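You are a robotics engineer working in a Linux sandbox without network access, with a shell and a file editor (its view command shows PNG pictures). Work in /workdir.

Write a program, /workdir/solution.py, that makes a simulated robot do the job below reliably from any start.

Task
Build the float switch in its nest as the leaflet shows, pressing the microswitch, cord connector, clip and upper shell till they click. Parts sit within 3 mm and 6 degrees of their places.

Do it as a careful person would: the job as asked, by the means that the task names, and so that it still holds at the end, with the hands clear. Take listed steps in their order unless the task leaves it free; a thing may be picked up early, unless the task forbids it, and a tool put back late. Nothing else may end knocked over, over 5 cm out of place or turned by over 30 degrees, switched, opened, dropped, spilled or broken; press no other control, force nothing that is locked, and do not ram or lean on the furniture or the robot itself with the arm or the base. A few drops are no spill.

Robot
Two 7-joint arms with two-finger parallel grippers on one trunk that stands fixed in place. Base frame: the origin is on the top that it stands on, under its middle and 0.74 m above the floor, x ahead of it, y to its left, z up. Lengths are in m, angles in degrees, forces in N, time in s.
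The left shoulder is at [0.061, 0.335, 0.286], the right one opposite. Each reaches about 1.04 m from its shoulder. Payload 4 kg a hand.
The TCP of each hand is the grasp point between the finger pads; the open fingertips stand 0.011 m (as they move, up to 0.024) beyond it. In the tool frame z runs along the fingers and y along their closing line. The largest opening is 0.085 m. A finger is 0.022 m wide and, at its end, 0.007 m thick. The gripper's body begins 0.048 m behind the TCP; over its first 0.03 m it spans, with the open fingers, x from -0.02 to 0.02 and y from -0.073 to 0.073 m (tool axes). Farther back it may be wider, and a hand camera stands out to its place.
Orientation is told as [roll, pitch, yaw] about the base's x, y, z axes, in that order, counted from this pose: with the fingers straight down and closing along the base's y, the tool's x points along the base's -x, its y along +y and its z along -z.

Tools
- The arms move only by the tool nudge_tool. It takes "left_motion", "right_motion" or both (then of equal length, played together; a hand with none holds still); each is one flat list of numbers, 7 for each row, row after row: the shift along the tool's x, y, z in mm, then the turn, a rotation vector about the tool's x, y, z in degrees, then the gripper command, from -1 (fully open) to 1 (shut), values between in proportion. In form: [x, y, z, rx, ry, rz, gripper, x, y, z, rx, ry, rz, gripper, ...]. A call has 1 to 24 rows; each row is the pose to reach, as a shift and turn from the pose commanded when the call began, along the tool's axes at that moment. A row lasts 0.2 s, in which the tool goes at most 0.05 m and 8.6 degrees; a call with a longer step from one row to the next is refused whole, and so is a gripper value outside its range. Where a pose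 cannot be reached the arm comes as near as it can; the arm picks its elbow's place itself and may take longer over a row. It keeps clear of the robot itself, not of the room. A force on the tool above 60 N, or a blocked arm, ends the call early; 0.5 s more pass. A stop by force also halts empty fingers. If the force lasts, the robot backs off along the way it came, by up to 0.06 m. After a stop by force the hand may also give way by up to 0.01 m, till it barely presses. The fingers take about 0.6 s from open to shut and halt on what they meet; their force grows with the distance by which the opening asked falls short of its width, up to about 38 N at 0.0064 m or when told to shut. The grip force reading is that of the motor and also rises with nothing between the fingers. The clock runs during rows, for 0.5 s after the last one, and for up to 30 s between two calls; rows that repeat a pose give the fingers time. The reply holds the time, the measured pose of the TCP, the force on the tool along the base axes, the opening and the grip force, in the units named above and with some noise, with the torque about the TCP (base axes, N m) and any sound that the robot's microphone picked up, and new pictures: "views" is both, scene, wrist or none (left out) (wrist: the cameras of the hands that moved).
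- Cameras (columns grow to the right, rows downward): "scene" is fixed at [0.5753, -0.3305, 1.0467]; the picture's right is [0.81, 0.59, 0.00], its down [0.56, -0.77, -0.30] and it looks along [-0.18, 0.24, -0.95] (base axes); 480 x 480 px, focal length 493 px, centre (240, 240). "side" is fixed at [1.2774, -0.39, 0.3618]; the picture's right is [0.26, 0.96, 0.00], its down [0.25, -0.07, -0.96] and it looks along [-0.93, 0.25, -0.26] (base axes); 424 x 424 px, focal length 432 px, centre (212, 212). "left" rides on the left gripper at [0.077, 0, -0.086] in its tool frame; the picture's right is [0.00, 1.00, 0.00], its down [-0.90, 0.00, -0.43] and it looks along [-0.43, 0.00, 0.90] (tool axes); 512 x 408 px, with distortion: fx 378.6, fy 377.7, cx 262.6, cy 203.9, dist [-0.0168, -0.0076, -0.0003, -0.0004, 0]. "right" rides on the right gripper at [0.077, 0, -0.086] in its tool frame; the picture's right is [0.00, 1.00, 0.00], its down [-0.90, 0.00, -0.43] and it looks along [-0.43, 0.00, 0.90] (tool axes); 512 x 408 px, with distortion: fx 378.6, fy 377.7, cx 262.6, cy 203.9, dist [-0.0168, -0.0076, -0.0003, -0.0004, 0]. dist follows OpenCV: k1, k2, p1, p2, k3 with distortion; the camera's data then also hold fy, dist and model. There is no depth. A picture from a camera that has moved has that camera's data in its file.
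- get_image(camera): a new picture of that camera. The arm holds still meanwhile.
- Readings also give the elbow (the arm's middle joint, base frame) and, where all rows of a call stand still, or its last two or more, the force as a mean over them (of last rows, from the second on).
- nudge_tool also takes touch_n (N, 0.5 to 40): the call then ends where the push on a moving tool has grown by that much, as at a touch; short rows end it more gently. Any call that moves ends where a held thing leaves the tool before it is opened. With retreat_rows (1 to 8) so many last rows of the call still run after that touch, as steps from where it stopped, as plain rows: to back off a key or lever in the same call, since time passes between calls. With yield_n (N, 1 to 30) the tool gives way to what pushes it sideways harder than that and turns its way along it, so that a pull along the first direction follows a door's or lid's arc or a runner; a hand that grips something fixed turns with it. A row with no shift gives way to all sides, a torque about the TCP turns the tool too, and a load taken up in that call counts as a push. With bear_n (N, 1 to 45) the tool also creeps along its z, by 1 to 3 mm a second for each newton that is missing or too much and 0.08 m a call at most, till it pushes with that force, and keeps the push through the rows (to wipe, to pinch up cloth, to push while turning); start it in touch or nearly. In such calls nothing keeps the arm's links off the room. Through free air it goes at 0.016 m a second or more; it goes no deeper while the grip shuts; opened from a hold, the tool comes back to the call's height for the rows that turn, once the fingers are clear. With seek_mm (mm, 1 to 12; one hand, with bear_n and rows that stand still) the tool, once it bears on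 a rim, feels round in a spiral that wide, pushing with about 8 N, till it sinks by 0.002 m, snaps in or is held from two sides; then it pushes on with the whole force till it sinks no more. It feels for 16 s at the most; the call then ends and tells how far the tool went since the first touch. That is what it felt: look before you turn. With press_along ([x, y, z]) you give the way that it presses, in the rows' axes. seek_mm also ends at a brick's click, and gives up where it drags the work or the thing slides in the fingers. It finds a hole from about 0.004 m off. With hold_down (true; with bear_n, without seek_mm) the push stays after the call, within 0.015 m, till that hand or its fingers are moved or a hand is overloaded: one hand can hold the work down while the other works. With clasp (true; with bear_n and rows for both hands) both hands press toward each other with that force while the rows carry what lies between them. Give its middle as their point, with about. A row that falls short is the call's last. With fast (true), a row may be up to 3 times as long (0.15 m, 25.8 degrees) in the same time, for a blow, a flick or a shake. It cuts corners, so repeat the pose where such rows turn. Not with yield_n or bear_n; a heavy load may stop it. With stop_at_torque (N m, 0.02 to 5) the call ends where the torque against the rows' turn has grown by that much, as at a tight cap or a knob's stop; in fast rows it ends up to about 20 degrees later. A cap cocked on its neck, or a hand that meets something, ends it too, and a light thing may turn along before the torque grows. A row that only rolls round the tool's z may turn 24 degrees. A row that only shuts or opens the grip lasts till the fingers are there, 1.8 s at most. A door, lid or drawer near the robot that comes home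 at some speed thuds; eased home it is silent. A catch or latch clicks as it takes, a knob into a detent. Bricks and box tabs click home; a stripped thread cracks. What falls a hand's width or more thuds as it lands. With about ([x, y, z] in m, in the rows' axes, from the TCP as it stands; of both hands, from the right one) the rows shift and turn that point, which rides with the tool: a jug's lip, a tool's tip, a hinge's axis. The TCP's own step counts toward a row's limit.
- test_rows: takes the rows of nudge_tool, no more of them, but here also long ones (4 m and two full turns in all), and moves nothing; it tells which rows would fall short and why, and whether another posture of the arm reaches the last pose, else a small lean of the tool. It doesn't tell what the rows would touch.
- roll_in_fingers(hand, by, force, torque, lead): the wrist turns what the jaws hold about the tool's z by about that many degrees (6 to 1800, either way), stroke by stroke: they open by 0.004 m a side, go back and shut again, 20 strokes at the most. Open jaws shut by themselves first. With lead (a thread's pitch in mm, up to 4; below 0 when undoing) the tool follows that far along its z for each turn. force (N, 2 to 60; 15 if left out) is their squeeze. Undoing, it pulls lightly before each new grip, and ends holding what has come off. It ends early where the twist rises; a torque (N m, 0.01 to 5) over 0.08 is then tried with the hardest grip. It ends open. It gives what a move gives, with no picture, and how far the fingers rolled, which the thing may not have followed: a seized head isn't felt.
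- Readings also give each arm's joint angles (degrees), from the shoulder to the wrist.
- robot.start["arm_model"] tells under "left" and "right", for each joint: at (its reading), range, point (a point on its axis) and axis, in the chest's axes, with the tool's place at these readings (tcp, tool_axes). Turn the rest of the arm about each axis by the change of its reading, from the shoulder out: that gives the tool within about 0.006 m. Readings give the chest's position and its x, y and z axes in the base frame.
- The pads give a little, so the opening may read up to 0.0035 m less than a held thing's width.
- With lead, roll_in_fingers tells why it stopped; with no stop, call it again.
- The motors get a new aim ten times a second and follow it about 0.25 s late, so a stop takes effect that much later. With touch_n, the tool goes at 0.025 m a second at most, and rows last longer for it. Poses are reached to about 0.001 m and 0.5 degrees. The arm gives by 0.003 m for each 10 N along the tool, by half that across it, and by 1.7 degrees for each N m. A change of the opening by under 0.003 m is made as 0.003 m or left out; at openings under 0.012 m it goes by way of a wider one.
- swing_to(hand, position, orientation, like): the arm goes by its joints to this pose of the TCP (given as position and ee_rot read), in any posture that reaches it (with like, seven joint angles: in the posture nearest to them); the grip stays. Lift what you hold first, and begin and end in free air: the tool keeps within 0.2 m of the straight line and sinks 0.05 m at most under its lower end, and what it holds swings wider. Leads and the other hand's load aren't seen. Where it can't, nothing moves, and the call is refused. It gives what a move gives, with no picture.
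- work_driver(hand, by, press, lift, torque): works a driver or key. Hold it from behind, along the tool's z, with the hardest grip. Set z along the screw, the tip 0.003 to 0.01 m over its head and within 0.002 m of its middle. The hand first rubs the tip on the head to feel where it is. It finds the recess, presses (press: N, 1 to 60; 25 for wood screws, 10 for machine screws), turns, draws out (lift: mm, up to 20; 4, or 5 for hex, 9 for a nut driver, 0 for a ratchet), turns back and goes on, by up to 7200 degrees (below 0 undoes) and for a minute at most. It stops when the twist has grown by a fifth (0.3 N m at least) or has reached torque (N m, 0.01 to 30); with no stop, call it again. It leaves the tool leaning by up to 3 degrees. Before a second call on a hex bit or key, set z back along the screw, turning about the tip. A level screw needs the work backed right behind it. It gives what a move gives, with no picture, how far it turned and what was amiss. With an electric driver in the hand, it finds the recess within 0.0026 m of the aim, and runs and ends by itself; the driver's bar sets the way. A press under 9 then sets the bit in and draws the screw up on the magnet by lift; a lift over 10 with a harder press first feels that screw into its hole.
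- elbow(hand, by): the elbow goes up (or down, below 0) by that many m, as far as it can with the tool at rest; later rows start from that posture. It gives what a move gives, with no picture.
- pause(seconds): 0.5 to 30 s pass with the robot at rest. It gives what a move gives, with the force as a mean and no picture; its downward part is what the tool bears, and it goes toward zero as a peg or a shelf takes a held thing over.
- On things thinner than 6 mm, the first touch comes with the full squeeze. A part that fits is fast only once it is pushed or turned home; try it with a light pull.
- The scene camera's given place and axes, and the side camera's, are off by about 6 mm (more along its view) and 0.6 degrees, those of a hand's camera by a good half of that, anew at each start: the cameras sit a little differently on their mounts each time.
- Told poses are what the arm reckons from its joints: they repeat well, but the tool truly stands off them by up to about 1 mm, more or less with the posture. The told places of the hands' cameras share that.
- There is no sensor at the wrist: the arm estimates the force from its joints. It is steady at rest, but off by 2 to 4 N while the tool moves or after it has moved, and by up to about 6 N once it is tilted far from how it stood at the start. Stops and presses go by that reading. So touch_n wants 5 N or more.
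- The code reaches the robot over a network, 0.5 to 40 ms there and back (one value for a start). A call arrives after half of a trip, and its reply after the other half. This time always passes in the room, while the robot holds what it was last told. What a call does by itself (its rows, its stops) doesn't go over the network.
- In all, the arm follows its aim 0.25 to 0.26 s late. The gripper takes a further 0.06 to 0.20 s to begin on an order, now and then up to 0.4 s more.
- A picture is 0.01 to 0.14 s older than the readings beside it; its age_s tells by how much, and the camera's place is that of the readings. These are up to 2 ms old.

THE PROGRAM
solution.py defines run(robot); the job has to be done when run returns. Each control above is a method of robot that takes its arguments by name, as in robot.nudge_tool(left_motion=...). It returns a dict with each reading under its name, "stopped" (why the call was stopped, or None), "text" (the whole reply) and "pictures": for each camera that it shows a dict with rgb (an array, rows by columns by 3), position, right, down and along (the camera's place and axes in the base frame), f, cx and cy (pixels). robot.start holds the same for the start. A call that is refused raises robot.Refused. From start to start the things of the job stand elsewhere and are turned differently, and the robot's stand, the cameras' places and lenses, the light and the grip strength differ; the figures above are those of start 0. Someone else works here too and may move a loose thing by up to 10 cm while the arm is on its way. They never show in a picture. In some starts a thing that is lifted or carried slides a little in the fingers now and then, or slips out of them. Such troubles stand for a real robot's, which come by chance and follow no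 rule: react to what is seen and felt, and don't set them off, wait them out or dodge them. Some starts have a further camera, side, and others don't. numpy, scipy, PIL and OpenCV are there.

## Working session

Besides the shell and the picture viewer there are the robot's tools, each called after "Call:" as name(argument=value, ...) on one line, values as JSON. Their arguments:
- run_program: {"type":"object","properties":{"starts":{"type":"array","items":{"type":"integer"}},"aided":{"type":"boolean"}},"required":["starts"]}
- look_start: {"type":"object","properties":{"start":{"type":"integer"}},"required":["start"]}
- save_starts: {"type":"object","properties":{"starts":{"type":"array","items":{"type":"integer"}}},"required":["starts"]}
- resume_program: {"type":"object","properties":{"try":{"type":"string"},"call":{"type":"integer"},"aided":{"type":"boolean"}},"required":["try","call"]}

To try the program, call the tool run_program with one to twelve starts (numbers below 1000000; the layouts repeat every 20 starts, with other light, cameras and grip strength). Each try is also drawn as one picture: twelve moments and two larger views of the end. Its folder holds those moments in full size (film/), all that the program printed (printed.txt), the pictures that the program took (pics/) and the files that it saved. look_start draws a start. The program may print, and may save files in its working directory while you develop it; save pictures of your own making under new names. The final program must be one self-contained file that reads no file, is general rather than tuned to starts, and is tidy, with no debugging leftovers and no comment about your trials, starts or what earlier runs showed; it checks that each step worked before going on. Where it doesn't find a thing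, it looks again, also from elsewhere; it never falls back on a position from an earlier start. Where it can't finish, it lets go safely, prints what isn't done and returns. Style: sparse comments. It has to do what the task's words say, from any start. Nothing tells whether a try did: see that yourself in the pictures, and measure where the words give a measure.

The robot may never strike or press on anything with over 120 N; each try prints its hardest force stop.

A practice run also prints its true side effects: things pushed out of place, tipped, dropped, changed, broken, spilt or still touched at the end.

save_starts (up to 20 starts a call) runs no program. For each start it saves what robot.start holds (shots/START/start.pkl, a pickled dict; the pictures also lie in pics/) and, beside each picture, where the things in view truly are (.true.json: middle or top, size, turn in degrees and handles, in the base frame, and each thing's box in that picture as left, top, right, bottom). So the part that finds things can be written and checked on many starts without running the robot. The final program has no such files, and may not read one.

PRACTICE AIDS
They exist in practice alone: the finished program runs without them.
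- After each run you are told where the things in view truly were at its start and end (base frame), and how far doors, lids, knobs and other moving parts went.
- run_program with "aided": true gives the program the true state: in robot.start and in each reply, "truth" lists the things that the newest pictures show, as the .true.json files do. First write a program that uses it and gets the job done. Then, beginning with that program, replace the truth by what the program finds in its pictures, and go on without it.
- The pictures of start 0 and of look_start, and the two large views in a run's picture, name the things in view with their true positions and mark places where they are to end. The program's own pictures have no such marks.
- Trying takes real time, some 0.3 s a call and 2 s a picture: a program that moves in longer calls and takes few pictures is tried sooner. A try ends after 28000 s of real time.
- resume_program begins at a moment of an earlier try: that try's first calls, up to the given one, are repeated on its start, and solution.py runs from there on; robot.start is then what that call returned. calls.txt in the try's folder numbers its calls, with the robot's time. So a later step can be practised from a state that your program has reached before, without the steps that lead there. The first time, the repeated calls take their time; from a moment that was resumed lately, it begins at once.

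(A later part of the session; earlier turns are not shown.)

```bash
cd /workdir && ls && wc -l src/*.py && grep -n "def sift" -A45 src/30_view.py
```

```text
pics
runs
shots
solution.py
src
src_009
src_014
src_020
src_022
src_025
src_030
src_036
src_037
src_038
src_039
src_040
src_041
start0
tools
view
   82 src/10_head.py
  143 src/20_mesh.py
  169 src/25_parts.py
  288 src/30_view.py
   96 src/35_chart.py
  344 src/40_arm.py
  396 src/50_cell.py
  394 src/60_build.py
 1912 total
220:def sift(view, part, bench, known):
221-    """The view with only the edges that lie near a part's colour and belong to no known model."""
222-    colour = part.round | (part.mismatch(log_colour(cv2.GaussianBlur(view.rgb, (0, 0), 1)) - bench) < 25)
223-    taken = np.zeros(view.oriented.shape, bool)
224-    for model, T in known:
225-        taken[Edges(view, model, T, 0, spacing=1).cells()] = True
226-    sifted = copy.copy(view)
227-    sifted.oriented = (view.oriented * ndimage.maximum_filter(colour, 7)
228-                       * ~ndimage.maximum_filter(taken, (3, 5, 5), mode='wrap'))
229-    return sifted
230-
231-
232-def stereo(views, model, poses, reach):
233-    """Each pose moved to where two views agree on it, with its score."""
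234-    eyes = np.array([view.pose[:3, 3] for view in views])
235-    for (first, A), (second, B) in zip(*(matches(view, model, poses, reach, level=False) for view in views)):
236-        rays = unit([apply(A, model.middle), apply(B, model.middle)] - eyes)
237-        a, b = eyes + np.linalg.lstsq(rays.T * [1, -1], eyes[1] - eyes[0], rcond=None)[0][:, None] * rays
238-        miss = max(0, np.linalg.norm(a - b) / MM - 2)
239-        yield first + second - miss / 2, shift(*(a + b) / 2 - apply(A, model.middle)) @ A
240-
241-
242-def tumble(views, part, middle):
243-    """Poses of a part with its middle near a point, turned anyhow, that two views agree on; the best first."""
244-    model, rng = part.model, np.random.default_rng(0)
245-    turns = [T[:3, :3] for T in part.lies()] + list(Rotation.random(1500 * part.small, rng).as_matrix())
246-    hits = ranked(stereo(views, model, [frame(R, middle - R @ model.middle) for R in turns], 0.016))
247-    for spread in np.radians([] if part.round else [9, 6, 3]):
248-        parents = part.distinct(hits, 12, 15)
249-        poses = [T @ shift(*model.middle) @ twist(np.r_[0, 0, 0, rng.normal(0, spread, 3)]) @ shift(*-model.middle)
250-                 for T in parents for _ in range(25)]
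251-        hits = ranked(stereo(views, model, parents + poses, 0.005))
252-    return part.distinct(hits, 6, 15)
253-
254-
255-def settle(views, part, T, others):
256-    """Fits a part that may lie anyhow."""
257-    sigma = (2, 2, 2) + (0.01 if part.round else 5,) * 3
258-    return fit(views, part.model, T, sigma, shift(*apply(T, part.model.middle)), others)
259-
260-
261-def agreement(views, model, T, others):
262-    """How much some views speak for a pose, and the share of its edges that they show; each may be a little off."""
263-    counts = [len(Edges(view, model, T, 0, others).uv) for view in views]
264-    shares = [fit([view], model, T, (1, 1, 0.2, 0.1, 0.1, 0.1), shift(*T[:3, 3]), others)[1] for view in views]
265-    return np.subtract(shares, CHANCE / 2) @ np.sqrt(counts), np.mean(shares)
```

```bash
cd /workdir && cat src/10_head.py src/20_mesh.py src/25_parts.py
```

```text
"""Builds the float switch in its nest, in the leaflet's order.

Parts are found by colour, measured by fitting edge models to the hand cameras'
pictures, measured again in the fingers, set in and, where they snap, pressed
till the microphone reports the click.
"""
import collections
import contextlib
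import copy
import functools
import itertools
import math

import cv2
import numpy as np
from numpy.linalg import inv
from scipy import ndimage
from scipy.spatial import ConvexHull
from scipy.spatial.transform import Rotation

MM = 0.001
UP = np.array([0.0, 0.0, 1.0])


class Trouble(Exception):
    """A step went wrong in a way that another attempt may mend."""


# ---------------------------------------------------------------- geometry

def frame(R=np.eye(3), p=(0, 0, 0)):
    T = np.eye(4)
    T[:3, :3], T[:3, 3] = R, p
    return T


def shift(x=0.0, y=0.0, z=0.0):
    return frame(p=(x, y, z))


def turn(x=0.0, y=0.0, z=0.0):
    return frame(Rotation.from_euler('xyz', [x, y, z], degrees=True).as_matrix())


def apply(T, pts):
    return np.asarray(pts) @ T[:3, :3].T + T[:3, 3]


def twist(v):
    return frame(Rotation.from_rotvec(v[3:]).as_matrix(), v[:3])


def rotvec(T):
    return Rotation.from_matrix(T[:3, :3]).as_rotvec(degrees=True)


def heading(T):
    return math.degrees(math.atan2(T[1, 0], T[0, 0]))


def lean(T):
    return math.degrees(math.acos(np.clip(T[2, 2], -1, 1)))


def angle(A, B):
    return np.linalg.norm(rotvec(inv(A) @ B))


def upright(T, z=0.0):
    return shift(T[0, 3], T[1, 3], z) @ turn(z=heading(T))


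def wrap(a):
    return (a + 180) % 360 - 180


def unit(v):
    return v / np.maximum(np.linalg.norm(v, axis=-1, keepdims=True), 1e-12)


DOWN = frame(np.diag([-1.0, 1.0, -1.0]))

# ---------------------------------------------------------------- shapes (mm)

def loft(rings, closed=False):
    """Vertices and faces of a solid through rings of points that run anticlockwise."""
    rings = np.asarray(rings, float)
    m, n = rings.shape[:2]
    faces = [[k * n + i, k * n + (i + 1) % n, (k + 1) % m * n + (i + 1) % n, (k + 1) % m * n + i]
             for k in range(m if closed else m - 1) for i in range(n)]
    if not closed:
        faces += [list(range(n))[::-1], list(range((m - 1) * n, m * n))]
    return rings.reshape(-1, 3), faces


def level(outline, z):
    return np.c_[outline, np.full(len(outline), z)]


def oblong(x0, x1, y0, y1):
    return np.array([(x0, y0), (x1, y0), (x1, y1), (x0, y1)], float)


def box(x0, x1, y0, y1, z0, z1):
    outline = oblong(x0, x1, *sorted((y0, y1)))
    return loft([level(outline, z0), level(outline, z1)])


def circle(x, y, r, n=16):
    a = np.arange(n) * 2 * np.pi / n
    return np.c_[x + r * np.cos(a), y + r * np.sin(a)]


def rounded_box(x0, x1, y0, y1, z0, z1, r):
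    a = np.radians(np.arange(4) * 30)
    corners = oblong(x0 + r, x1 - r, y0 + r, y1 - r)

    def outline(s):
        return np.vstack([c + s * np.c_[np.cos(a + (k + 2) * np.pi / 2), np.sin(a + (k + 2) * np.pi / 2)]
                          for k, c in enumerate(corners)])
    return loft([level(outline(max(r * np.sin(t), 0.01)), z0 + r - r * np.cos(t)) for t in a]
                + [level(outline(max(r * np.cos(t), 0.01)), z1 - r + r * np.sin(t)) for t in a])


def egg(shape, grow=0.0, notch=0.0):
    """Outline round two circles, from the narrow end; with a notch it is left open there."""
    xa, ra, xb, rb = shape
    flank = math.acos((ra - rb) / (xb - xa))
    ra, rb = ra + grow, rb + grow
    small = np.linspace(math.asin(notch / rb) if notch else flank / 15, flank, 8)
    large = np.linspace(flank, 2 * np.pi - flank, 25)
    upper = np.c_[xb + rb * np.cos(small), rb * np.sin(small)]
    return np.vstack([upper, np.c_[xa + ra * np.cos(large), ra * np.sin(large)], upper[::-1] * [1, -1]])


def wall(shape, profile, notch=0.0):
    """A profile of (outward offset, height) swept along an egg."""
    rings = np.array([level(egg(shape, g, notch), z) for g, z in profile])
    return loft(rings.transpose(1, 0, 2)[:, ::-1], closed=not notch)


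class Model:
    """The faces and edges of some solids; no edge shows at the height of a seam between them."""

    def __init__(self, solids, seam=math.inf):
        vertices, triangles, edges, normals = [], [], [], []
        for v, faces in solids:
            first, sides = sum(map(len, vertices)), {}
            vertices.append(v * MM)
            for f in faces:
                normal = unit(np.cross(v[f], np.roll(v[f], -1, axis=0)).sum(0))
                triangles += [(first + f[0], first + a, first + b) for a, b in zip(f[1:], f[2:])]
                for a, b in zip(f, f[1:] + f[:1]):
                    sides.setdefault((first + min(a, b), first + max(a, b)), []).append(normal)
            edges += list(sides)
            normals += list(sides.values())
        self.vertices, self.triangles = np.vstack(vertices), np.array(triangles)
        shown = (self.vertices[np.array(edges), 2] != seam * MM).any(1)
        self.edges, self.normals = np.array(edges)[shown], np.array(normals)[shown]
        self.sharp = (self.normals[:, 0] * self.normals[:, 1]).sum(1) < 0.8
        self.low, self.high = self.vertices.min(0), self.vertices.max(0)
        self.middle = (self.low + self.high) / 2

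    def faces(self, T):
        return apply(T, self.vertices)[self.triangles]

    def resting(self, T):
        """It turned as in a pose, but with its middle over the origin and its lowest point at that level."""
        T = frame(T[:3, :3]) @ shift(*-self.middle)
        return shift(z=-apply(T, self.vertices)[:, 2].min()) @ T

    def lies(self):
        """The poses in which it can rest on a level top."""
        planes = ConvexHull(self.vertices).equations
        normals, heights = planes[:, :3], -planes @ np.r_[self.middle, 1]
        overhang = (heights[:, None] * normals @ normals.T - heights).max(1)
        found = []
        for k in np.argsort(heights):
            if overhang[k] < 0.0003 and heights[k] < 0.025 and all(T[2, :3] @ normals[k] > -0.99 for T in found):
                side = unit(np.cross(normals[k], [1, 2, 3]))
                found.append(self.resting(np.array([side, np.cross(side, normals[k]), -normals[k]])))
        return found

    def outline(self, eye, spacing):
        """Points along the creases and outlines that face the eye, and their directions."""
        a, b = self.vertices[self.edges.T]
        front = np.einsum('eki,ei->ek', self.normals, eye - a) > 0
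        live = np.flatnonzero((front[:, 0] != front[:, 1]) | (self.sharp & front.all(1)))
        seen = np.linalg.norm(np.cross(b - a, unit(eye - a))[live], axis=1)
        counts = np.round(seen / spacing + 0.1).astype(int)
        index = np.repeat(live, counts)
        share = np.concatenate([(np.arange(n) + 0.5) / n for n in counts] + [[]])
        return a[index] + share[:, None] * (b - a)[index], unit(b - a)[index]


class MirrorBall(Model):
    """A polished ball shows its outline and, more clearly, the horizon that it mirrors."""

    def __init__(self, radius):
        self.radius = radius * MM
        super().__init__([loft([level(circle(0, 0, radius * math.sin(a), 12), radius * (1 - math.cos(a)))
                                for a in np.linspace(0.1, np.pi - 0.1, 9)])])

    def outline(self, eye, spacing):
        sight = unit(eye - self.middle)
        side = unit(np.cross(sight, [0.1, 1, 0]))
        ring = circle(0, 0, 1, max(12, int(5 * self.radius / spacing)))
        curves = [ring @ [side, np.cross(sight, side)], unit(sight + level(ring, -0.03))]
        along = [unit(np.roll(c, -1, axis=0) - np.roll(c, 1, axis=0)) for c in curves]
        return self.middle + self.radius * np.vstack(curves), np.vstack(along)


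def hidden(eye, pts, faces, slack=0.0004):
    """Which points have a face between them and the eye."""
    a, b, c = (faces - eye).transpose(1, 0, 2)
    normal = np.cross(b - a, c - a)
    offset = (normal * a).sum(1)
    near = offset < 0
    a, b, c, normal, offset = (x[near] for x in (a, b, c, normal, offset))
    reach = np.linalg.norm(pts - eye, axis=1)
    rays = (pts - eye) / reach[:, None]
    inside = (rays @ np.cross(a, b).T < 0) & (rays @ np.cross(b, c).T < 0) & (rays @ np.cross(c, a).T < 0)
    return (inside & ((rays @ normal.T) * (reach - slack)[:, None] < offset)).any(1)

# ---------------------------------------------------------------- the job's things (mm)
# Each stands on z = 0 with +x toward the cord's end of the float.

SHELL = (-24.85, 26.35, 32.95, 17.9)
SIDES = (-1, 1)
REVERSIBLE = ('microswitch', 'cord connector', 'striker')


def nest_solids():
    return [box(-79.6, 89.6, -49.7, 49.7, 0.2, 7.2), box(58, 70.7, -7.7, 7.7, 7.8, 13.5),
            wall(SHELL, [(0.7, 7.8), (6.15, 7.8), (6.15, 12.7), (2.15, 12.7), (0.7, 10.8)])]


def lower_shell_solids():
    solids = [wall(SHELL, [(-3, 0), (0, 0), (0, 13.8), (-3, 13.8)], notch=5),
              loft([level(egg(SHELL, -0.5), 0.1), level(egg(SHELL, -0.5), 3.9)]),
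              box(15.2, 31, -12.85, 12.85, 3.9, 9.9), box(-44.4, -41.3, -8, 8, 3.9, 8.9)]
    for s in SIDES:
        solids += [box(-32.9, -6.9, s * 14, s * 17, 3.9, 8.9), box(5.7, 8.6, s * 5, s * 13, 3.9, 8.9),
                   loft([level(circle(26, s * 9.5, r, 12), z) for r, z in ((1.35, 9.9), (1.35, 15.3), (0.5, 17))])]
    return solids


def switch_solids():
    solids = [box(-7.85, 7.85, -13.85, 13.85, 0, 10.3), box(-10.4, -7.85, -2.9, 2.9, 2.7, 7.4)]
    for s in SIDES:
        solids += [box(7.85, 12, s * 2.7, s * 7.3, 4, 4.8),
                   loft([level(circle(3, s * 9.45, 1.95, 10), z) for z in (-0.02, 10.32)])]
    return solids


def connector_solids():
    sockets = [loft([np.insert(circle(s * 3.5, 8, 2.5, 10), 0, x, axis=1) for x in (14.5, 15.45)]) for s in SIDES]
    return [rounded_box(-2.55, 15, -7.9, 7.9, 0, 16, 1.8), box(-11.85, -2.6, -4.2, 4.2, 0, 16),
            box(-13.9, -11.85, -6.35, 6.35, 0, 16)] + sockets


def cage_solids():
    def flared(outline):
        return loft([level(outline(flare), z) for flare, z in ((0, 2.3), (0, 14.3), (1.1, 16))])
    solids = [box(-23, 23, -13.5, 13.5, 0, 2.3), flared(lambda f: oblong(-23, -19.5 - f, -11.1, 11.1))]
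    for s in SIDES:
        solids += [flared(lambda f: oblong(-23, 23, *sorted((s * (10 + f), s * 13.5)))),
                   flared(lambda f: oblong(19.4, 23, *sorted((s * (3.6 + f), s * 10))))]
    return solids


def striker_solids():
    return [box(-7.35, -2.55, -9.1, 9.1, 0.2, 19.7), box(-2.55, 7.8, -2.95, 2.95, 0.2, 19.7)]


def clip_solids():
    solids = [box(-22.9, 22.9, -13.35, 13.35, 13.1, 15.6)]
    for s in SIDES:
        solids += [box(-12, 12, s * 13.9, s * 16.7, 0, 16), box(-22.9, 22.9, s * 10.4, s * 13.35, 4.5, 13.1),
                   box(23.35, 26, s * 4.4, s * 10, 0, 16), box(-26, -23.35, s * 4.4, s * 10, 0, 16)]
    return solids


def upper_shell_solids():
    shape = (-24.9, 28.95, 32.8, 20.4)
    dome = [level(egg(shape, 7.8 * (math.cos(a) - 1)), 20 + 8.7 * math.sin(a)) for a in np.radians(range(0, 91, 15))]
    rim = [(-5.4, 4.2), (-1.4, 4.2), (-1.4, 0), (0, 0), (0, 13), (-5.4, 13)]
    return [wall(shape, rim, notch=4.9), loft([level(egg(shape), 13)] + dome)]


class Part:
    """A part: how it looks, how it is held and where it belongs.

    place is its x and z in the lower shell, grip the x of the fingertips and their usual and greatest height,
    colour its mean over a disc of radius core, press the x at which a part that snaps is pushed home,
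    entry how far along x from its place it has the most room on the way down.
    """

    def __init__(self, name, model, place, grip, width, colour, core, press=None, entry=0, turns=(0,)):
        self.name, self.model, self.turns = name, model, turns
        self.place = shift(place[0] * MM, 0, place[1] * MM)
        self.grip_x, self.grip_z, self.grip_limit = np.multiply(grip, MM)
        self.width, self.core, self.entry, self.colour = width * MM, core * MM, entry * MM, np.array(colour)
        self.press = None if press is None else np.array([press * MM, 0, model.high[2]])
        self.radius = np.linalg.norm(model.vertices[:, :2], axis=1).max()
        self.round = isinstance(model, MirrorBall)
        self.least = 0.18 if self.round else 0.4
        self.flip = shift(z=model.low[2] + model.high[2]) @ turn(x=180) if name in REVERSIBLE else None
        self.half_turn = shift(*model.middle) @ turn(z=180) @ shift(*-model.middle)
        self.printed, self.small = name == 'microswitch', self.radius < 0.035 and not self.round
        self.pose, self.spot, self.top = None, None, UP
        self.loose, self.astray, self.misses, self.steps = press is not None, False, 0, 0

    def lose(self, spot):
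        """From now on the part may lie anyhow, somewhere near a spot."""
        self.pose, self.spot, self.top, self.astray = None, spot * [1, 1, 0], UP, True

    def lies(self):
        """All the ways in which it can rest on the bench, with its middle over the origin."""
        return [np.eye(4)] if self.round else [turn(z=yaw) @ T for T in self.model.lies for yaw in range(0, 360, 12)]

    def distinct(self, hits, most, apart):
        """The poses of the first hits that differ from each other by some degrees or stand elsewhere."""
        kept, middle = [], np.r_[self.model.middle, 1]
        for _, T in hits[:400]:
            twins = [T] if self.flip is None else [T, T @ self.flip]
            if len(kept) < most and all(min(angle(twin, S) for twin in twins) > apart
                                        or np.linalg.norm((T - S) @ middle) > 0.008 for S in kept):
                kept.append(T)
        return kept

    def mismatch(self, colour, in_nest=False):
        """How far a colour is from its own; in the nest the light is dimmer and bluer."""
        strength, off = np.linalg.norm(self.colour[1:]), colour - self.colour
        slack = np.array([0.09 + 0.25 * strength, 0.015 + 0.22 * strength, 0.015 + 0.22 * strength])
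        return (((off - in_nest * np.clip(off, [-0.5, 0, 0], [0, 0, 0.06])) / slack) ** 2).sum(-1)


def leaflet_parts():
    """The parts in the leaflet's order."""
    return [
        Part('lower shell', Model(lower_shell_solids()), place=(0, 0),
             grip=(-24, 6.5, 10), width=52, colour=(-0.3, -0.5, 0.66), core=17),
        Part('microswitch', Model(switch_solids()), place=(23, 10), press=1,
             grip=(0, 5, 6.5), width=28, colour=(-0.42, 0.11, 0.07), core=9),
        Part('cord connector', Model(connector_solids()), place=(56.3, 6), press=-6, entry=-0.8,
             grip=(8.5, 4, 11), width=16, colour=(-0.18, 0.05, 0.12), core=7),
        Part('ball cage', Model(cage_solids()), place=(-17.8, 4.2),
             grip=(0, 10.8, 12), width=27, colour=(0.2, 0.08, 0.04), core=14),
        Part('striker', Model(striker_solids()), place=(3.8, 6.6), entry=-1.3,
             grip=(-5, 14.5, 15.5), width=18, colour=(-0.25, -0.6, -0.32), core=5),
        Part('steel ball', MirrorBall(9.5), place=(-21, 6.6), turns=range(0, 180, 20),
             grip=(0, 7, 8.3), width=19, colour=(0.25, 0.07, 0.08), core=5),
        Part('clip', Model(clip_solids()), place=(-17.8, 16), press=0, turns=(0, 180),
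             grip=(0, 5, 11), width=33, colour=(0.1, 0.27, -1.15), core=12),
        Part('upper shell', Model(upper_shell_solids(), seam=13), place=(0, 9.5), press=0, entry=0.6,
             grip=(-24, 6, 15), width=57, colour=(-0.05, 1.0, 0.03), core=17)]


# ---------------------------------------------------------------- the gripper (mm, tool frame)

CAMERA = shift(0.0768, 0, -0.0861) @ turn(y=-25.49) @ turn(z=90)


def tip_reach(width):
    """How far the fingertips stand beyond the TCP at an opening (m)."""
    return math.sqrt(0.05715 ** 2 - (width / 2 - 0.0056) ** 2) - 0.03255


def pad_model(width):
    half, tip = width / 2 / MM, tip_reach(width) / MM
    a = np.radians(range(0, 91, 30))
    side = np.vstack([[(11, tip - 37.5)], np.c_[6 + 5 * np.cos(a), tip - 5 + 5 * np.sin(a)]])
    outline = np.vstack([side, side[::-1] * [-1, 1]])
    return Model([loft([np.insert(outline, 1, y, axis=1) for y in sorted((s * (half + y0), s * (half + y1)))[::-1]])
                  for s in SIDES for y0, y1 in ((0, 1.55), (1.55, 6.6))])


def finger_model(width):
    """Blocks that cover the fingers, to tell what they hide."""
    half, tip = width / 2 / MM, tip_reach(width) / MM
    return Model([box(-x, x, s * half, s * (half + y), tip - z0, tip - z1) for s in SIDES
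                  for x, y, z0, z1 in ((11, 6.6, 38, 0), (8, 15, 45, 6), (14, 42, 75, 39))])


def finger_points(width):
    """Points on the leading faces of the fingers."""
    half, tip = width / 2, tip_reach(width)
    return np.array([(x * MM, s * (half + y * MM), tip - z * MM) for s in SIDES
                     for xs, ys, z in ((11, (0, 6.6), 0), (8, (11, 15), 7), (14, (20, 31, 42), 39))
                     for x in np.linspace(-xs, xs, 5) for y in ys])
```

```bash
cd /workdir && cat src/30_view.py src/35_chart.py
```

```text
# ---------------------------------------------------------------- pictures

FLAT = (4, 4, 0.5, 0.1, 0.1, 8)
CHANCE = 0.2


def log_colour(rgb):
    r, g, b = np.moveaxis(np.log(rgb + 8), -1, 0)
    return np.stack([(r + g + b) / 3, r - g, b - g], axis=-1).astype(np.float32)


def bench_colour(colours):
    """The bench is the greenest large surface in a picture."""
    if len(colours) < 50:
        return np.zeros(3, np.float32)
    grey = colours[:, 1] + colours[:, 2]
    bench = np.median(colours[grey <= np.percentile(grey, 50)], axis=0)
    off = np.linalg.norm(colours[:, 1:] - bench[1:], axis=1)
    return np.median(colours[off <= max(0.05, off.min())], axis=0)


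def told_pose(picture):
    axes = np.array([picture['right'], picture['down'], picture['along']], float).T
    return frame(Rotation.from_matrix(axes).as_matrix(), picture['position'])


class View:
    """A picture with its camera; a hand camera's pose follows its arm's calibration."""

    def __init__(self, picture, arm=None):
        self.told = told_pose(picture) @ (arm.stray if arm else np.eye(4))
        self.arm, self.body = arm, None
        self.f = np.array([picture['f'], picture.get('fy', picture['f'])], float)
        self.c = np.array([picture['cx'], picture['cy']], float) - (0 if arm else 0.5)
        self.dist = np.array(picture.get('dist', np.zeros(5)), float)
        self.rgb = np.asarray(picture['rgb'])[..., :3].astype(np.float32)
        self.size = np.array(self.rgb.shape[1::-1])
        light = self.rgb.mean(2)
        r, g, b = self.rgb.transpose(2, 0, 1) / (light + 25)
        tint = cv2.GaussianBlur(np.dstack([r - g, (r + g) / 2 - b]), (0, 0), 0.9)
        shade = cv2.GaussianBlur(2 * np.sqrt((light + 25) / 130), (0, 0), 0.6)
        self.features = np.dstack([shade, 1.3 * tint[..., 0], 0.9 * tint[..., 1]])
        self.tool = self.told @ inv(CAMERA)
        self.fingers = finger_model(arm.width).faces(self.tool) if arm else np.zeros((0, 3, 3))

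    @property
    def pose(self):
        return self.told @ self.arm.mount if self.arm else self.told

    def oriented(self):
        """Saturated contrast across eight directions, spread by a pixel or two."""
        gx, gy = (cv2.Sobel(self.features, cv2.CV_32F, *d) / 8 for d in ((1, 0), (0, 1)))
        c = np.array([np.linalg.norm(gx * math.cos(a) + gy * math.sin(a), axis=2) for a in np.arange(8) * np.pi / 8])
        c = np.maximum(c - 0.5 * np.roll(c, 4, axis=0), 0)
        return np.array([cv2.GaussianBlur(cv2.dilate(m, np.ones((3, 3))), (0, 0), 0.8) for m in c / (c + 0.04)])

    def pixels(self, cam):
        x, y = (cam[..., :2] / np.maximum(cam[..., 2:], 0.01)).T
        k1, k2, p1, p2, k3 = self.dist
        r2 = np.minimum(x * x + y * y, 1.5)
        s = 1 + r2 * (k1 + r2 * (k2 + r2 * k3))
        bent = np.array([x * s + 2 * p1 * x * y + p2 * (r2 + 2 * x * x),
                         y * s + 2 * p2 * x * y + p1 * (r2 + 2 * y * y)])
        return bent.T * self.f + self.c

    def project(self, pts):
        return self.pixels(apply(inv(self.pose), pts))

    def ground(self, uv, z=0.0):
        """Where the rays through pixels meet a level plane."""
        K = np.array([[self.f[0], 0, self.c[0]], [0, self.f[1], self.c[1]], [0, 0, 1]])
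        xy = cv2.undistortPoints(np.array(uv, float).reshape(-1, 1, 2), K, self.dist)[:, 0]
        T = self.pose
        rays = np.c_[xy, np.ones(len(xy))] @ T[:3, :3].T
        return (T[:3, 3] + rays * ((z - T[2, 3]) / np.minimum(rays[:, 2:], -0.01))).reshape(*np.shape(uv)[:-1], 3)

    def inside(self, uv, margin=0):
        return np.all((uv >= margin) & (uv <= self.size - 1 - margin), axis=-1)

    def covered(self, spheres=(), faces=()):
        """A mask of the pixels behind the fingers, some spheres and some triangles."""
        mask = np.zeros(self.size[::-1], np.uint8)
        for *centre, radius in spheres:
            x, y, z = apply(inv(self.pose), centre)
            if z > radius and math.hypot(x, y) < 1.2 * z:
                u, v = self.project([centre])[0]
                cv2.circle(mask, (int(u), int(v)), int(self.f[0] * radius * math.hypot(x, y, z) / z ** 2), 1, -1)
        triangles = np.vstack([self.fingers, *faces])
        cam = apply(inv(self.pose), triangles.reshape(-1, 3))
        uv = np.clip(self.pixels(cam), -3000, 3000).reshape(-1, 3, 2)
        for corners in uv[(cam[:, 2].reshape(-1, 3) > 0.01).all(1)]:
            cv2.fillConvexPoly(mask, np.round(corners).astype(np.int32), 1)
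        return cv2.dilate(mask, np.ones((3, 3))).astype(np.float32)

    def sample(self, image, uv):
        flat = uv.reshape(-1, uv.shape[-2], 2).astype(np.float32)
        out = cv2.remap(image, flat[..., 0], flat[..., 1], cv2.INTER_LINEAR, borderMode=cv2.BORDER_REPLICATE)
        return out.reshape(uv.shape[:-1] + image.shape[2:])


class Edges:
    """A model's visible edge points in one view, with the picture's contrast across each."""
    STEP = 0.5

    def __init__(self, view, model, T, reach, others=(), spacing=3.5):
        self.view, self.reach = view, reach
        eye = view.pose[:3, 3]
        local_eye = apply(inv(T), eye)
        self.scale = np.linalg.norm(local_eye - model.middle) / view.f[0]
        local, along = model.outline(local_eye, spacing * self.scale)
        pts = apply(T, local)
        uv = view.project(pts)
        tangent = unit(view.project(apply(T, local + 1e-4 * along)) - uv)
        normal = tangent[:, ::-1] * [1, -1]
        keep = view.inside(uv, 4) & ~hidden(eye, pts, model.faces(T))
        cover = np.vstack([view.fingers, *others])
        if len(cover) and keep.any():
            across = normal @ view.pose[:3, :2].T * 2.5 * self.scale
            lifted = pts + unit(eye - pts) * 0.001
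            keep &= ~(hidden(eye, lifted + across, cover) | hidden(eye, lifted - across, cover))
        self.local, self.uv, self.normal, tangent = local[keep], uv[keep], normal[keep], tangent[keep]
        self.offsets = np.arange(-reach - 1, reach + 1.01, self.STEP)
        self.contrast = np.zeros((len(self.uv), len(self.offsets)))
        if reach and len(self.uv):
            spots = self.uv[:, None] + self.offsets[None, :, None] * self.normal[:, None]
            profile = np.mean([view.sample(view.features, spots + k * tangent[:, None])
                               for k in (-1.5, -0.5, 0.5, 1.5)], axis=0)
            self.contrast[:, 1:-1] = np.linalg.norm(profile[:, 2:] - profile[:, :-2], axis=2)

    def cells(self):
        """The direction, row and column of each point in the view's oriented contrast."""
        u, v = np.round(self.uv).astype(int).T
        return np.round(np.arctan2(self.normal[:, 1], self.normal[:, 0]) * 8 / np.pi).astype(int) % 8, v, u

    def moved(self, T):
        """How far each point lies along its normal at another pose, in pixels."""
        return ((self.view.project(apply(T, self.local)) - self.uv) * self.normal).sum(1)

    def match(self, spread):
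        """The offset of the likeliest contrast peak for each point, and its weight."""
        c = self.contrast
        peak = np.zeros(c.shape, bool)
        peak[:, 2:-2] = (c[:, 2:-2] >= c[:, 1:-3]) & (c[:, 2:-2] > c[:, 3:-1])
        merit = peak * c / (c + 0.1) * np.exp(-0.5 * (self.offsets / spread) ** 2)
        k = np.clip(merit.argmax(1), 1, c.shape[1] - 2)
        i = np.arange(len(c))
        a, b, e = c[i, k - 1], c[i, k], c[i, k + 1]
        fine = np.clip(0.5 * (a - e) / np.minimum(a - 2 * b + e, -1e-6), -0.5, 0.5)
        return self.offsets[k] + fine * self.STEP, (merit[i, k] > 0) * b ** 2 / (b ** 2 + 0.04 ** 2)


def fit(views, model, T, sigma, anchor=None, others=(), spreads=(3, 2, 1.3, 1, 0.8)):
    """The pose near T that lays a model's edges on the pictures' edges, and the share of them found.

    sigma is how far T may be off (mm and degrees) along and about the anchor's axes.
    """
    anchor = T if anchor is None else anchor
    scale = np.r_[np.multiply(sigma[:3], MM), np.radians(sigma[3:])]
    x, found = np.zeros(6), [0.0]

    def at(x):
        return anchor @ twist(x * scale) @ inv(anchor) @ T

    for spread in spreads:
        H, b, found = np.eye(6), -x, []
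        for view in views:
            edges = Edges(view, model, at(x), int(2 * spread + 2), others)
            if len(edges.uv) > 5:
                d, w = edges.match(spread)
                found += list(w * np.exp(-0.5 * (d / 0.7) ** 2))
                w = w / (1 + (d / (0.6 * spread)) ** 2) ** 2
                J = np.array([edges.moved(at(x + 0.01 * u)) for u in np.eye(6)]) / 0.01
                H, b = H + (J * w) @ J.T, b + J @ (w * d)
        x = x + np.linalg.solve(H, b)
    return at(x), float(np.sum(found) / max(len(found), 25))


def matches(view, model, poses, reach, others=(), level=True):
    """Slides each pose over the picture by up to reach (m), level or square to the view; its best score and place."""
    eye = view.pose[:3, 3]
    r = int(np.clip(reach * view.f[0] / np.linalg.norm(eye - poses[0][:3, 3]), 2, 70))
    windows = np.lib.stride_tricks.sliding_window_view(
        np.pad(view.oriented, ((0, 0), (r, r), (r, r))), (2 * r + 1, 2 * r + 1), axis=(1, 2))
    for T in poses:
        edges = Edges(view, model, T, 0, others, spacing=3 + np.ptp(model.vertices) / 0.04)
        if len(edges.uv) < 8:
            yield -math.inf, T
            continue
        score = (windows[edges.cells()].sum(0) - CHANCE * len(edges.uv)) / math.sqrt(len(edges.uv))
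        best = np.array(np.unravel_index(score.argmax(), score.shape))[::-1] - r
        middle = apply(T, model.middle)
        if level:
            by = view.ground(view.project(middle[None]) + best, middle[2])[0] - middle
        else:
            by = view.pose[:3, :2] @ (best / view.f) * ((middle - eye) @ view.pose[:3, 2])
        yield float(score.max()), shift(*by) @ T


def ranked(hits):
    return sorted(hits, key=lambda hit: -hit[0])


def refine(view, model, T, reach, sigma, others=(), yaws=(0,)):
    """Short searches about a pose, each followed by a fit with sigma along the base's axes; the best of them."""
    hits = matches(view, model, [shift(*T[:3, 3]) @ turn(z=a) @ frame(T[:3, :3]) for a in yaws], reach, others)
    return best_of(fit([view], model, T, sigma, shift(*T[:3, 3]), others) for _, T in hits)


def best_of(results):
    return max(results, key=lambda result: result[1])


def backward(view, part, T, share, others=()):
    """Whether a picture shows a part rather the other way round than in a pose that has some share of its edges."""
    _, turned = fit([view], part.model, T @ part.half_turn, (1.5,) * 6, others=others)
    return len(part.turns) == 1 and turned > share + 0.04


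def sift(view, part, bench, known):
    """The view with only the edges that lie near a part's colour and belong to no known model."""
    colour = part.round | (part.mismatch(log_colour(cv2.GaussianBlur(view.rgb, (0, 0), 1)) - bench) < 25)
    taken = np.zeros(view.oriented.shape, bool)
    for model, T in known:
        taken[Edges(view, model, T, 0, spacing=1).cells()] = True
    sifted = copy.copy(view)
    sifted.oriented = (view.oriented * ndimage.maximum_filter(colour, 7)
                       * ~ndimage.maximum_filter(taken, (3, 5, 5), mode='wrap'))
    return sifted


def stereo(views, model, poses, reach):
    """Each pose moved to where two views agree on it, with its score."""
    eyes = np.array([view.pose[:3, 3] for view in views])
    for (first, A), (second, B) in zip(*(matches(view, model, poses, reach, level=False) for view in views)):
        rays = unit([apply(A, model.middle), apply(B, model.middle)] - eyes)
        a, b = eyes + np.linalg.lstsq(rays.T * [1, -1], eyes[1] - eyes[0], rcond=None)[0][:, None] * rays
        miss = max(0, np.linalg.norm(a - b) / MM - 2)
        yield first + second - miss / 2, shift(*(a + b) / 2 - apply(A, model.middle)) @ A


def tumble(views, part, middle):
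    """Poses of a part with its middle near a point, turned anyhow, that two views agree on; the best first."""
    model, rng = part.model, np.random.default_rng(0)
    turns = [T[:3, :3] for T in part.lies()] + list(Rotation.random(1500 * part.small, rng).as_matrix())
    hits = ranked(stereo(views, model, [frame(R, middle - R @ model.middle) for R in turns], 0.016))
    for spread in np.radians([] if part.round else [9, 6, 3]):
        parents = part.distinct(hits, 12, 15)
        poses = [T @ shift(*model.middle) @ twist(np.r_[0, 0, 0, rng.normal(0, spread, 3)]) @ shift(*-model.middle)
                 for T in parents for _ in range(25)]
        hits = ranked(stereo(views, model, parents + poses, 0.005))
    return part.distinct(hits, 6, 15)


def settle(views, part, T, others):
    """Fits a part that may lie anyhow."""
    sigma = (2, 2, 2) + (0.01 if part.round else 5,) * 3
    return fit(views, part.model, T, sigma, shift(*apply(T, part.model.middle)), others)


def agreement(views, model, T, others):
    """How much some views speak for a pose, and the share of its edges that they show; each may be a little off."""
    counts = [len(Edges(view, model, T, 0, others).uv) for view in views]
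    shares = [fit([view], model, T, (1, 1, 0.2, 0.1, 0.1, 0.1), shift(*T[:3, 3]), others)[1] for view in views]
    return np.subtract(shares, CHANCE / 2) @ np.sqrt(counts), np.mean(shares)


def surface_colour(view, model, T, others):
    """The mean colour of a picture where a model would show."""
    faces, eye = model.faces(T), view.pose[:3, 3]
    pts = np.einsum('kc,fcx->kfx', 0.2 + 0.4 * np.eye(3), faces).reshape(-1, 3)
    areas = np.tile(np.cross(faces[:, 1] - faces[:, 0], faces[:, 2] - faces[:, 0]), (3, 1))
    uv = view.project(pts)
    seen = view.inside(uv) & ~hidden(eye, pts, np.vstack([view.fingers, *others]))
    weights = np.maximum((areas * (eye - pts)).sum(1), 0) * seen
    return weights @ log_colour(view.sample(view.rgb, uv)) / (weights.sum() + 1e-15)


def print_shows(view, T):
    """Above zero if the top of a microswitch in some pose shows its white print, below if it is plain."""
    if unit(view.pose[:3, 3] - T[:3, 3]) @ T[:3, 2] < 0.25:
        return 0
    patches = (np.array(list(itertools.product(range(-6, -1), ys, [10.3]))) * MM
               for ys in (range(-4, 5), (-10, -9, -8, 8, 9, 10)))
    middle, sides = (view.sample(view.rgb, view.project(apply(T, patch))).mean() for patch in patches)
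    return math.log((middle + 8) / (sides + 8)) - 0.12


class Chart:
    """A picture laid flat on the bench, as brightness, redness and blueness relative to the bench's own."""
    CELL = 0.002

    def __init__(self, view, spheres, faces=()):
        corners = view.ground(oblong(0, view.size[0], 0, view.size[1]))[:, :2]
        self.origin = np.clip(corners.min(0), (-0.25, -0.9), (1.0, 0.6))
        far = np.clip(corners.max(0), self.origin + 0.05, (1.1, 0.7))
        x, y = np.meshgrid(*(np.arange(a, b, self.CELL) for a, b in zip(self.origin, far)))
        pts = np.dstack([x, y, np.full(x.shape, 0.009)])
        uv = view.project(pts.reshape(-1, 3)).reshape(*x.shape, 2)
        self.known = view.inside(uv, 2) & (view.sample(view.covered(spheres, faces), uv) == 0)
        coarse = self.CELL * view.f[0] / max(view.pose[2, 3], 0.05)
        rgb = cv2.GaussianBlur(view.rgb, (0, 0), 0.45 * coarse) if coarse > 1.5 else view.rgb
        colour = log_colour(view.sample(rgb, uv))
        bench = bench_colour(colour[self.known])
        plain = self.known & (np.linalg.norm((colour - bench) * [0.08, 1, 1], axis=2) < 0.05)
        self.colour = colour - bench - self.mean(colour - bench, plain, 0.018, 0.02)
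        self.odd = np.clip(np.linalg.norm(self.colour * [0.25, 1, 1], axis=2) / 0.05 - 1, 0, 1)
        self.pts, self.bench = pts, bench

    def mean(self, image, where, size, floor=1e-3):
        w = where.astype(np.float32)
        total, weight = (cv2.GaussianBlur(m, (0, 0), size / self.CELL) for m in (image * w[..., None], w))
        return total / (weight + floor)[..., None]

    def band(self, image, inner, outer):
        """The mean of an image over a ring round each cell, and how much of that ring is in sight."""
        n = int(outer / self.CELL) + 1
        r = np.hypot(*np.mgrid[-n:n + 1, -n:n + 1]) * self.CELL
        kernel = ((r >= inner) & (r <= outer)).astype(np.float32)
        w = self.known.astype(np.float32)[..., None]
        sums = cv2.filter2D(np.dstack([np.atleast_3d(image) * w, w]), -1, kernel / kernel.sum(),
                            borderType=cv2.BORDER_CONSTANT)
        return sums[..., :-1] / (sums[..., -1:] + 1e-3), sums[..., -1]

    def mismatch(self, part, spot):
        """How far the colour at a spot is from a part's."""
        near = self.known & (np.linalg.norm(self.pts[..., :2] - spot[:2], axis=2) < part.core)
        return float(part.mismatch(self.colour[near].mean(0))) if near.any() else math.inf

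    def spots(self, part):
        """Places that look like a part, as (misfit, position), the likeliest first."""
        core, seen = self.band(self.colour, 0, part.core)
        around, seen_around = self.band(self.odd, part.radius + 0.004, part.radius + 0.01)
        misfit = part.mismatch(core) + (4 * around[..., 0]) ** 2 + 6 * (1 - seen) + 2 * (1 - seen_around)
        misfit = cv2.GaussianBlur(np.where(seen > 0.3, misfit, 50).astype(np.float32), (0, 0), 0.6)
        lowest = (misfit == ndimage.minimum_filter(misfit, int(2 * part.radius / self.CELL) + 7)) & (misfit < 16)
        found = []
        for row, column in zip(*np.nonzero(lowest)):
            n = int(part.radius / self.CELL)
            near = np.s_[max(row - n, 0):row + n + 1, max(column - n, 0):column + n + 1]
            w = np.exp((misfit[row, column] - misfit[near]) / 3)
            found.append((float(misfit[row, column]), np.tensordot(w, self.pts[near]) / w.sum() * [1, 1, 0]))
        return sorted(found, key=lambda spot: spot[0])

    def pattern(self, image, patches, yaws, allowed=lambda pts, yaw: True):
        """Where weighted polygons (mm) best match an image: a pose and a score."""
        image = cv2.blur((image * self.known).astype(np.float32), (2, 2))[::2, ::2]
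        pts, cell = self.pts[::2, ::2], 2 * self.CELL / MM
        n = int(max(np.linalg.norm(p, axis=1).max() for p, _ in patches) / cell) + 1
        best = (np.eye(4), -1.0)
        for yaw in yaws:
            kernel = np.zeros((4 * (2 * n + 1),) * 2, np.float32)
            for polygon, weight in patches:
                corners = 4 * (polygon @ turn(z=yaw)[:2, :2].T / cell + n) + 1.5
                cv2.fillPoly(kernel, [np.round(corners).astype(np.int32)], weight)
            kernel = cv2.resize(kernel, (2 * n + 1,) * 2, interpolation=cv2.INTER_AREA)
            score = cv2.filter2D(image, -1, kernel / np.abs(kernel).sum(), borderType=cv2.BORDER_CONSTANT)
            score = score * allowed(pts, yaw)
            if score.max() > best[1]:
                x, y, _ = pts.reshape(-1, 3)[score.argmax()]
                best = (shift(x, y) @ turn(z=yaw), float(score.max()))
        return best

    def nest(self):
        bright = np.clip(self.colour[..., 0] / 0.12 - 1.2, -1, 1)
        patches = [(oblong(-92, 102, -62, 62), -1), (oblong(-80, 90, -50, 50), 1), (egg(SHELL, 7), -2), (egg(SHELL), 0)]
        T, _ = self.pattern(bright, patches, range(0, 360, 8))
        return self.pattern(bright, patches, heading(T) + np.r_[-6:7:2, 174:187:2])

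    def leaflet(self, nest):
        """The middle of the leaflet's foot, with +y toward its back. Paper is bright and has dark marks on it."""
        blank = cv2.morphologyEx(self.colour, cv2.MORPH_CLOSE, np.ones((5, 5)))
        marks = self.mean(np.clip((blank - self.colour) / 0.1 - 0.5, 0, 1), self.known & (blank[..., 0] > 0.25), 0.025)
        paper = np.clip(np.minimum(self.colour / 0.12 - 0.2, marks / 0.025)[..., 0], 0, 2)
        patches = [(oblong(-230, 230, -25, 15), -1), (oblong(-210, 210, 0, 15), 1.7)]

        def faces_nest(pts, yaw):
            across, depth = np.moveaxis((pts - nest[:3, 3]) @ turn(z=yaw)[:3, :2], 2, 0)
            return (0.06 < depth) & (depth < 0.45) & (np.abs(across) < 0.35)

        T, _ = self.pattern(paper, patches, range(0, 360, 4), faces_nest)
        return self.pattern(paper, patches, heading(T) + np.arange(-3, 4), faces_nest)
```

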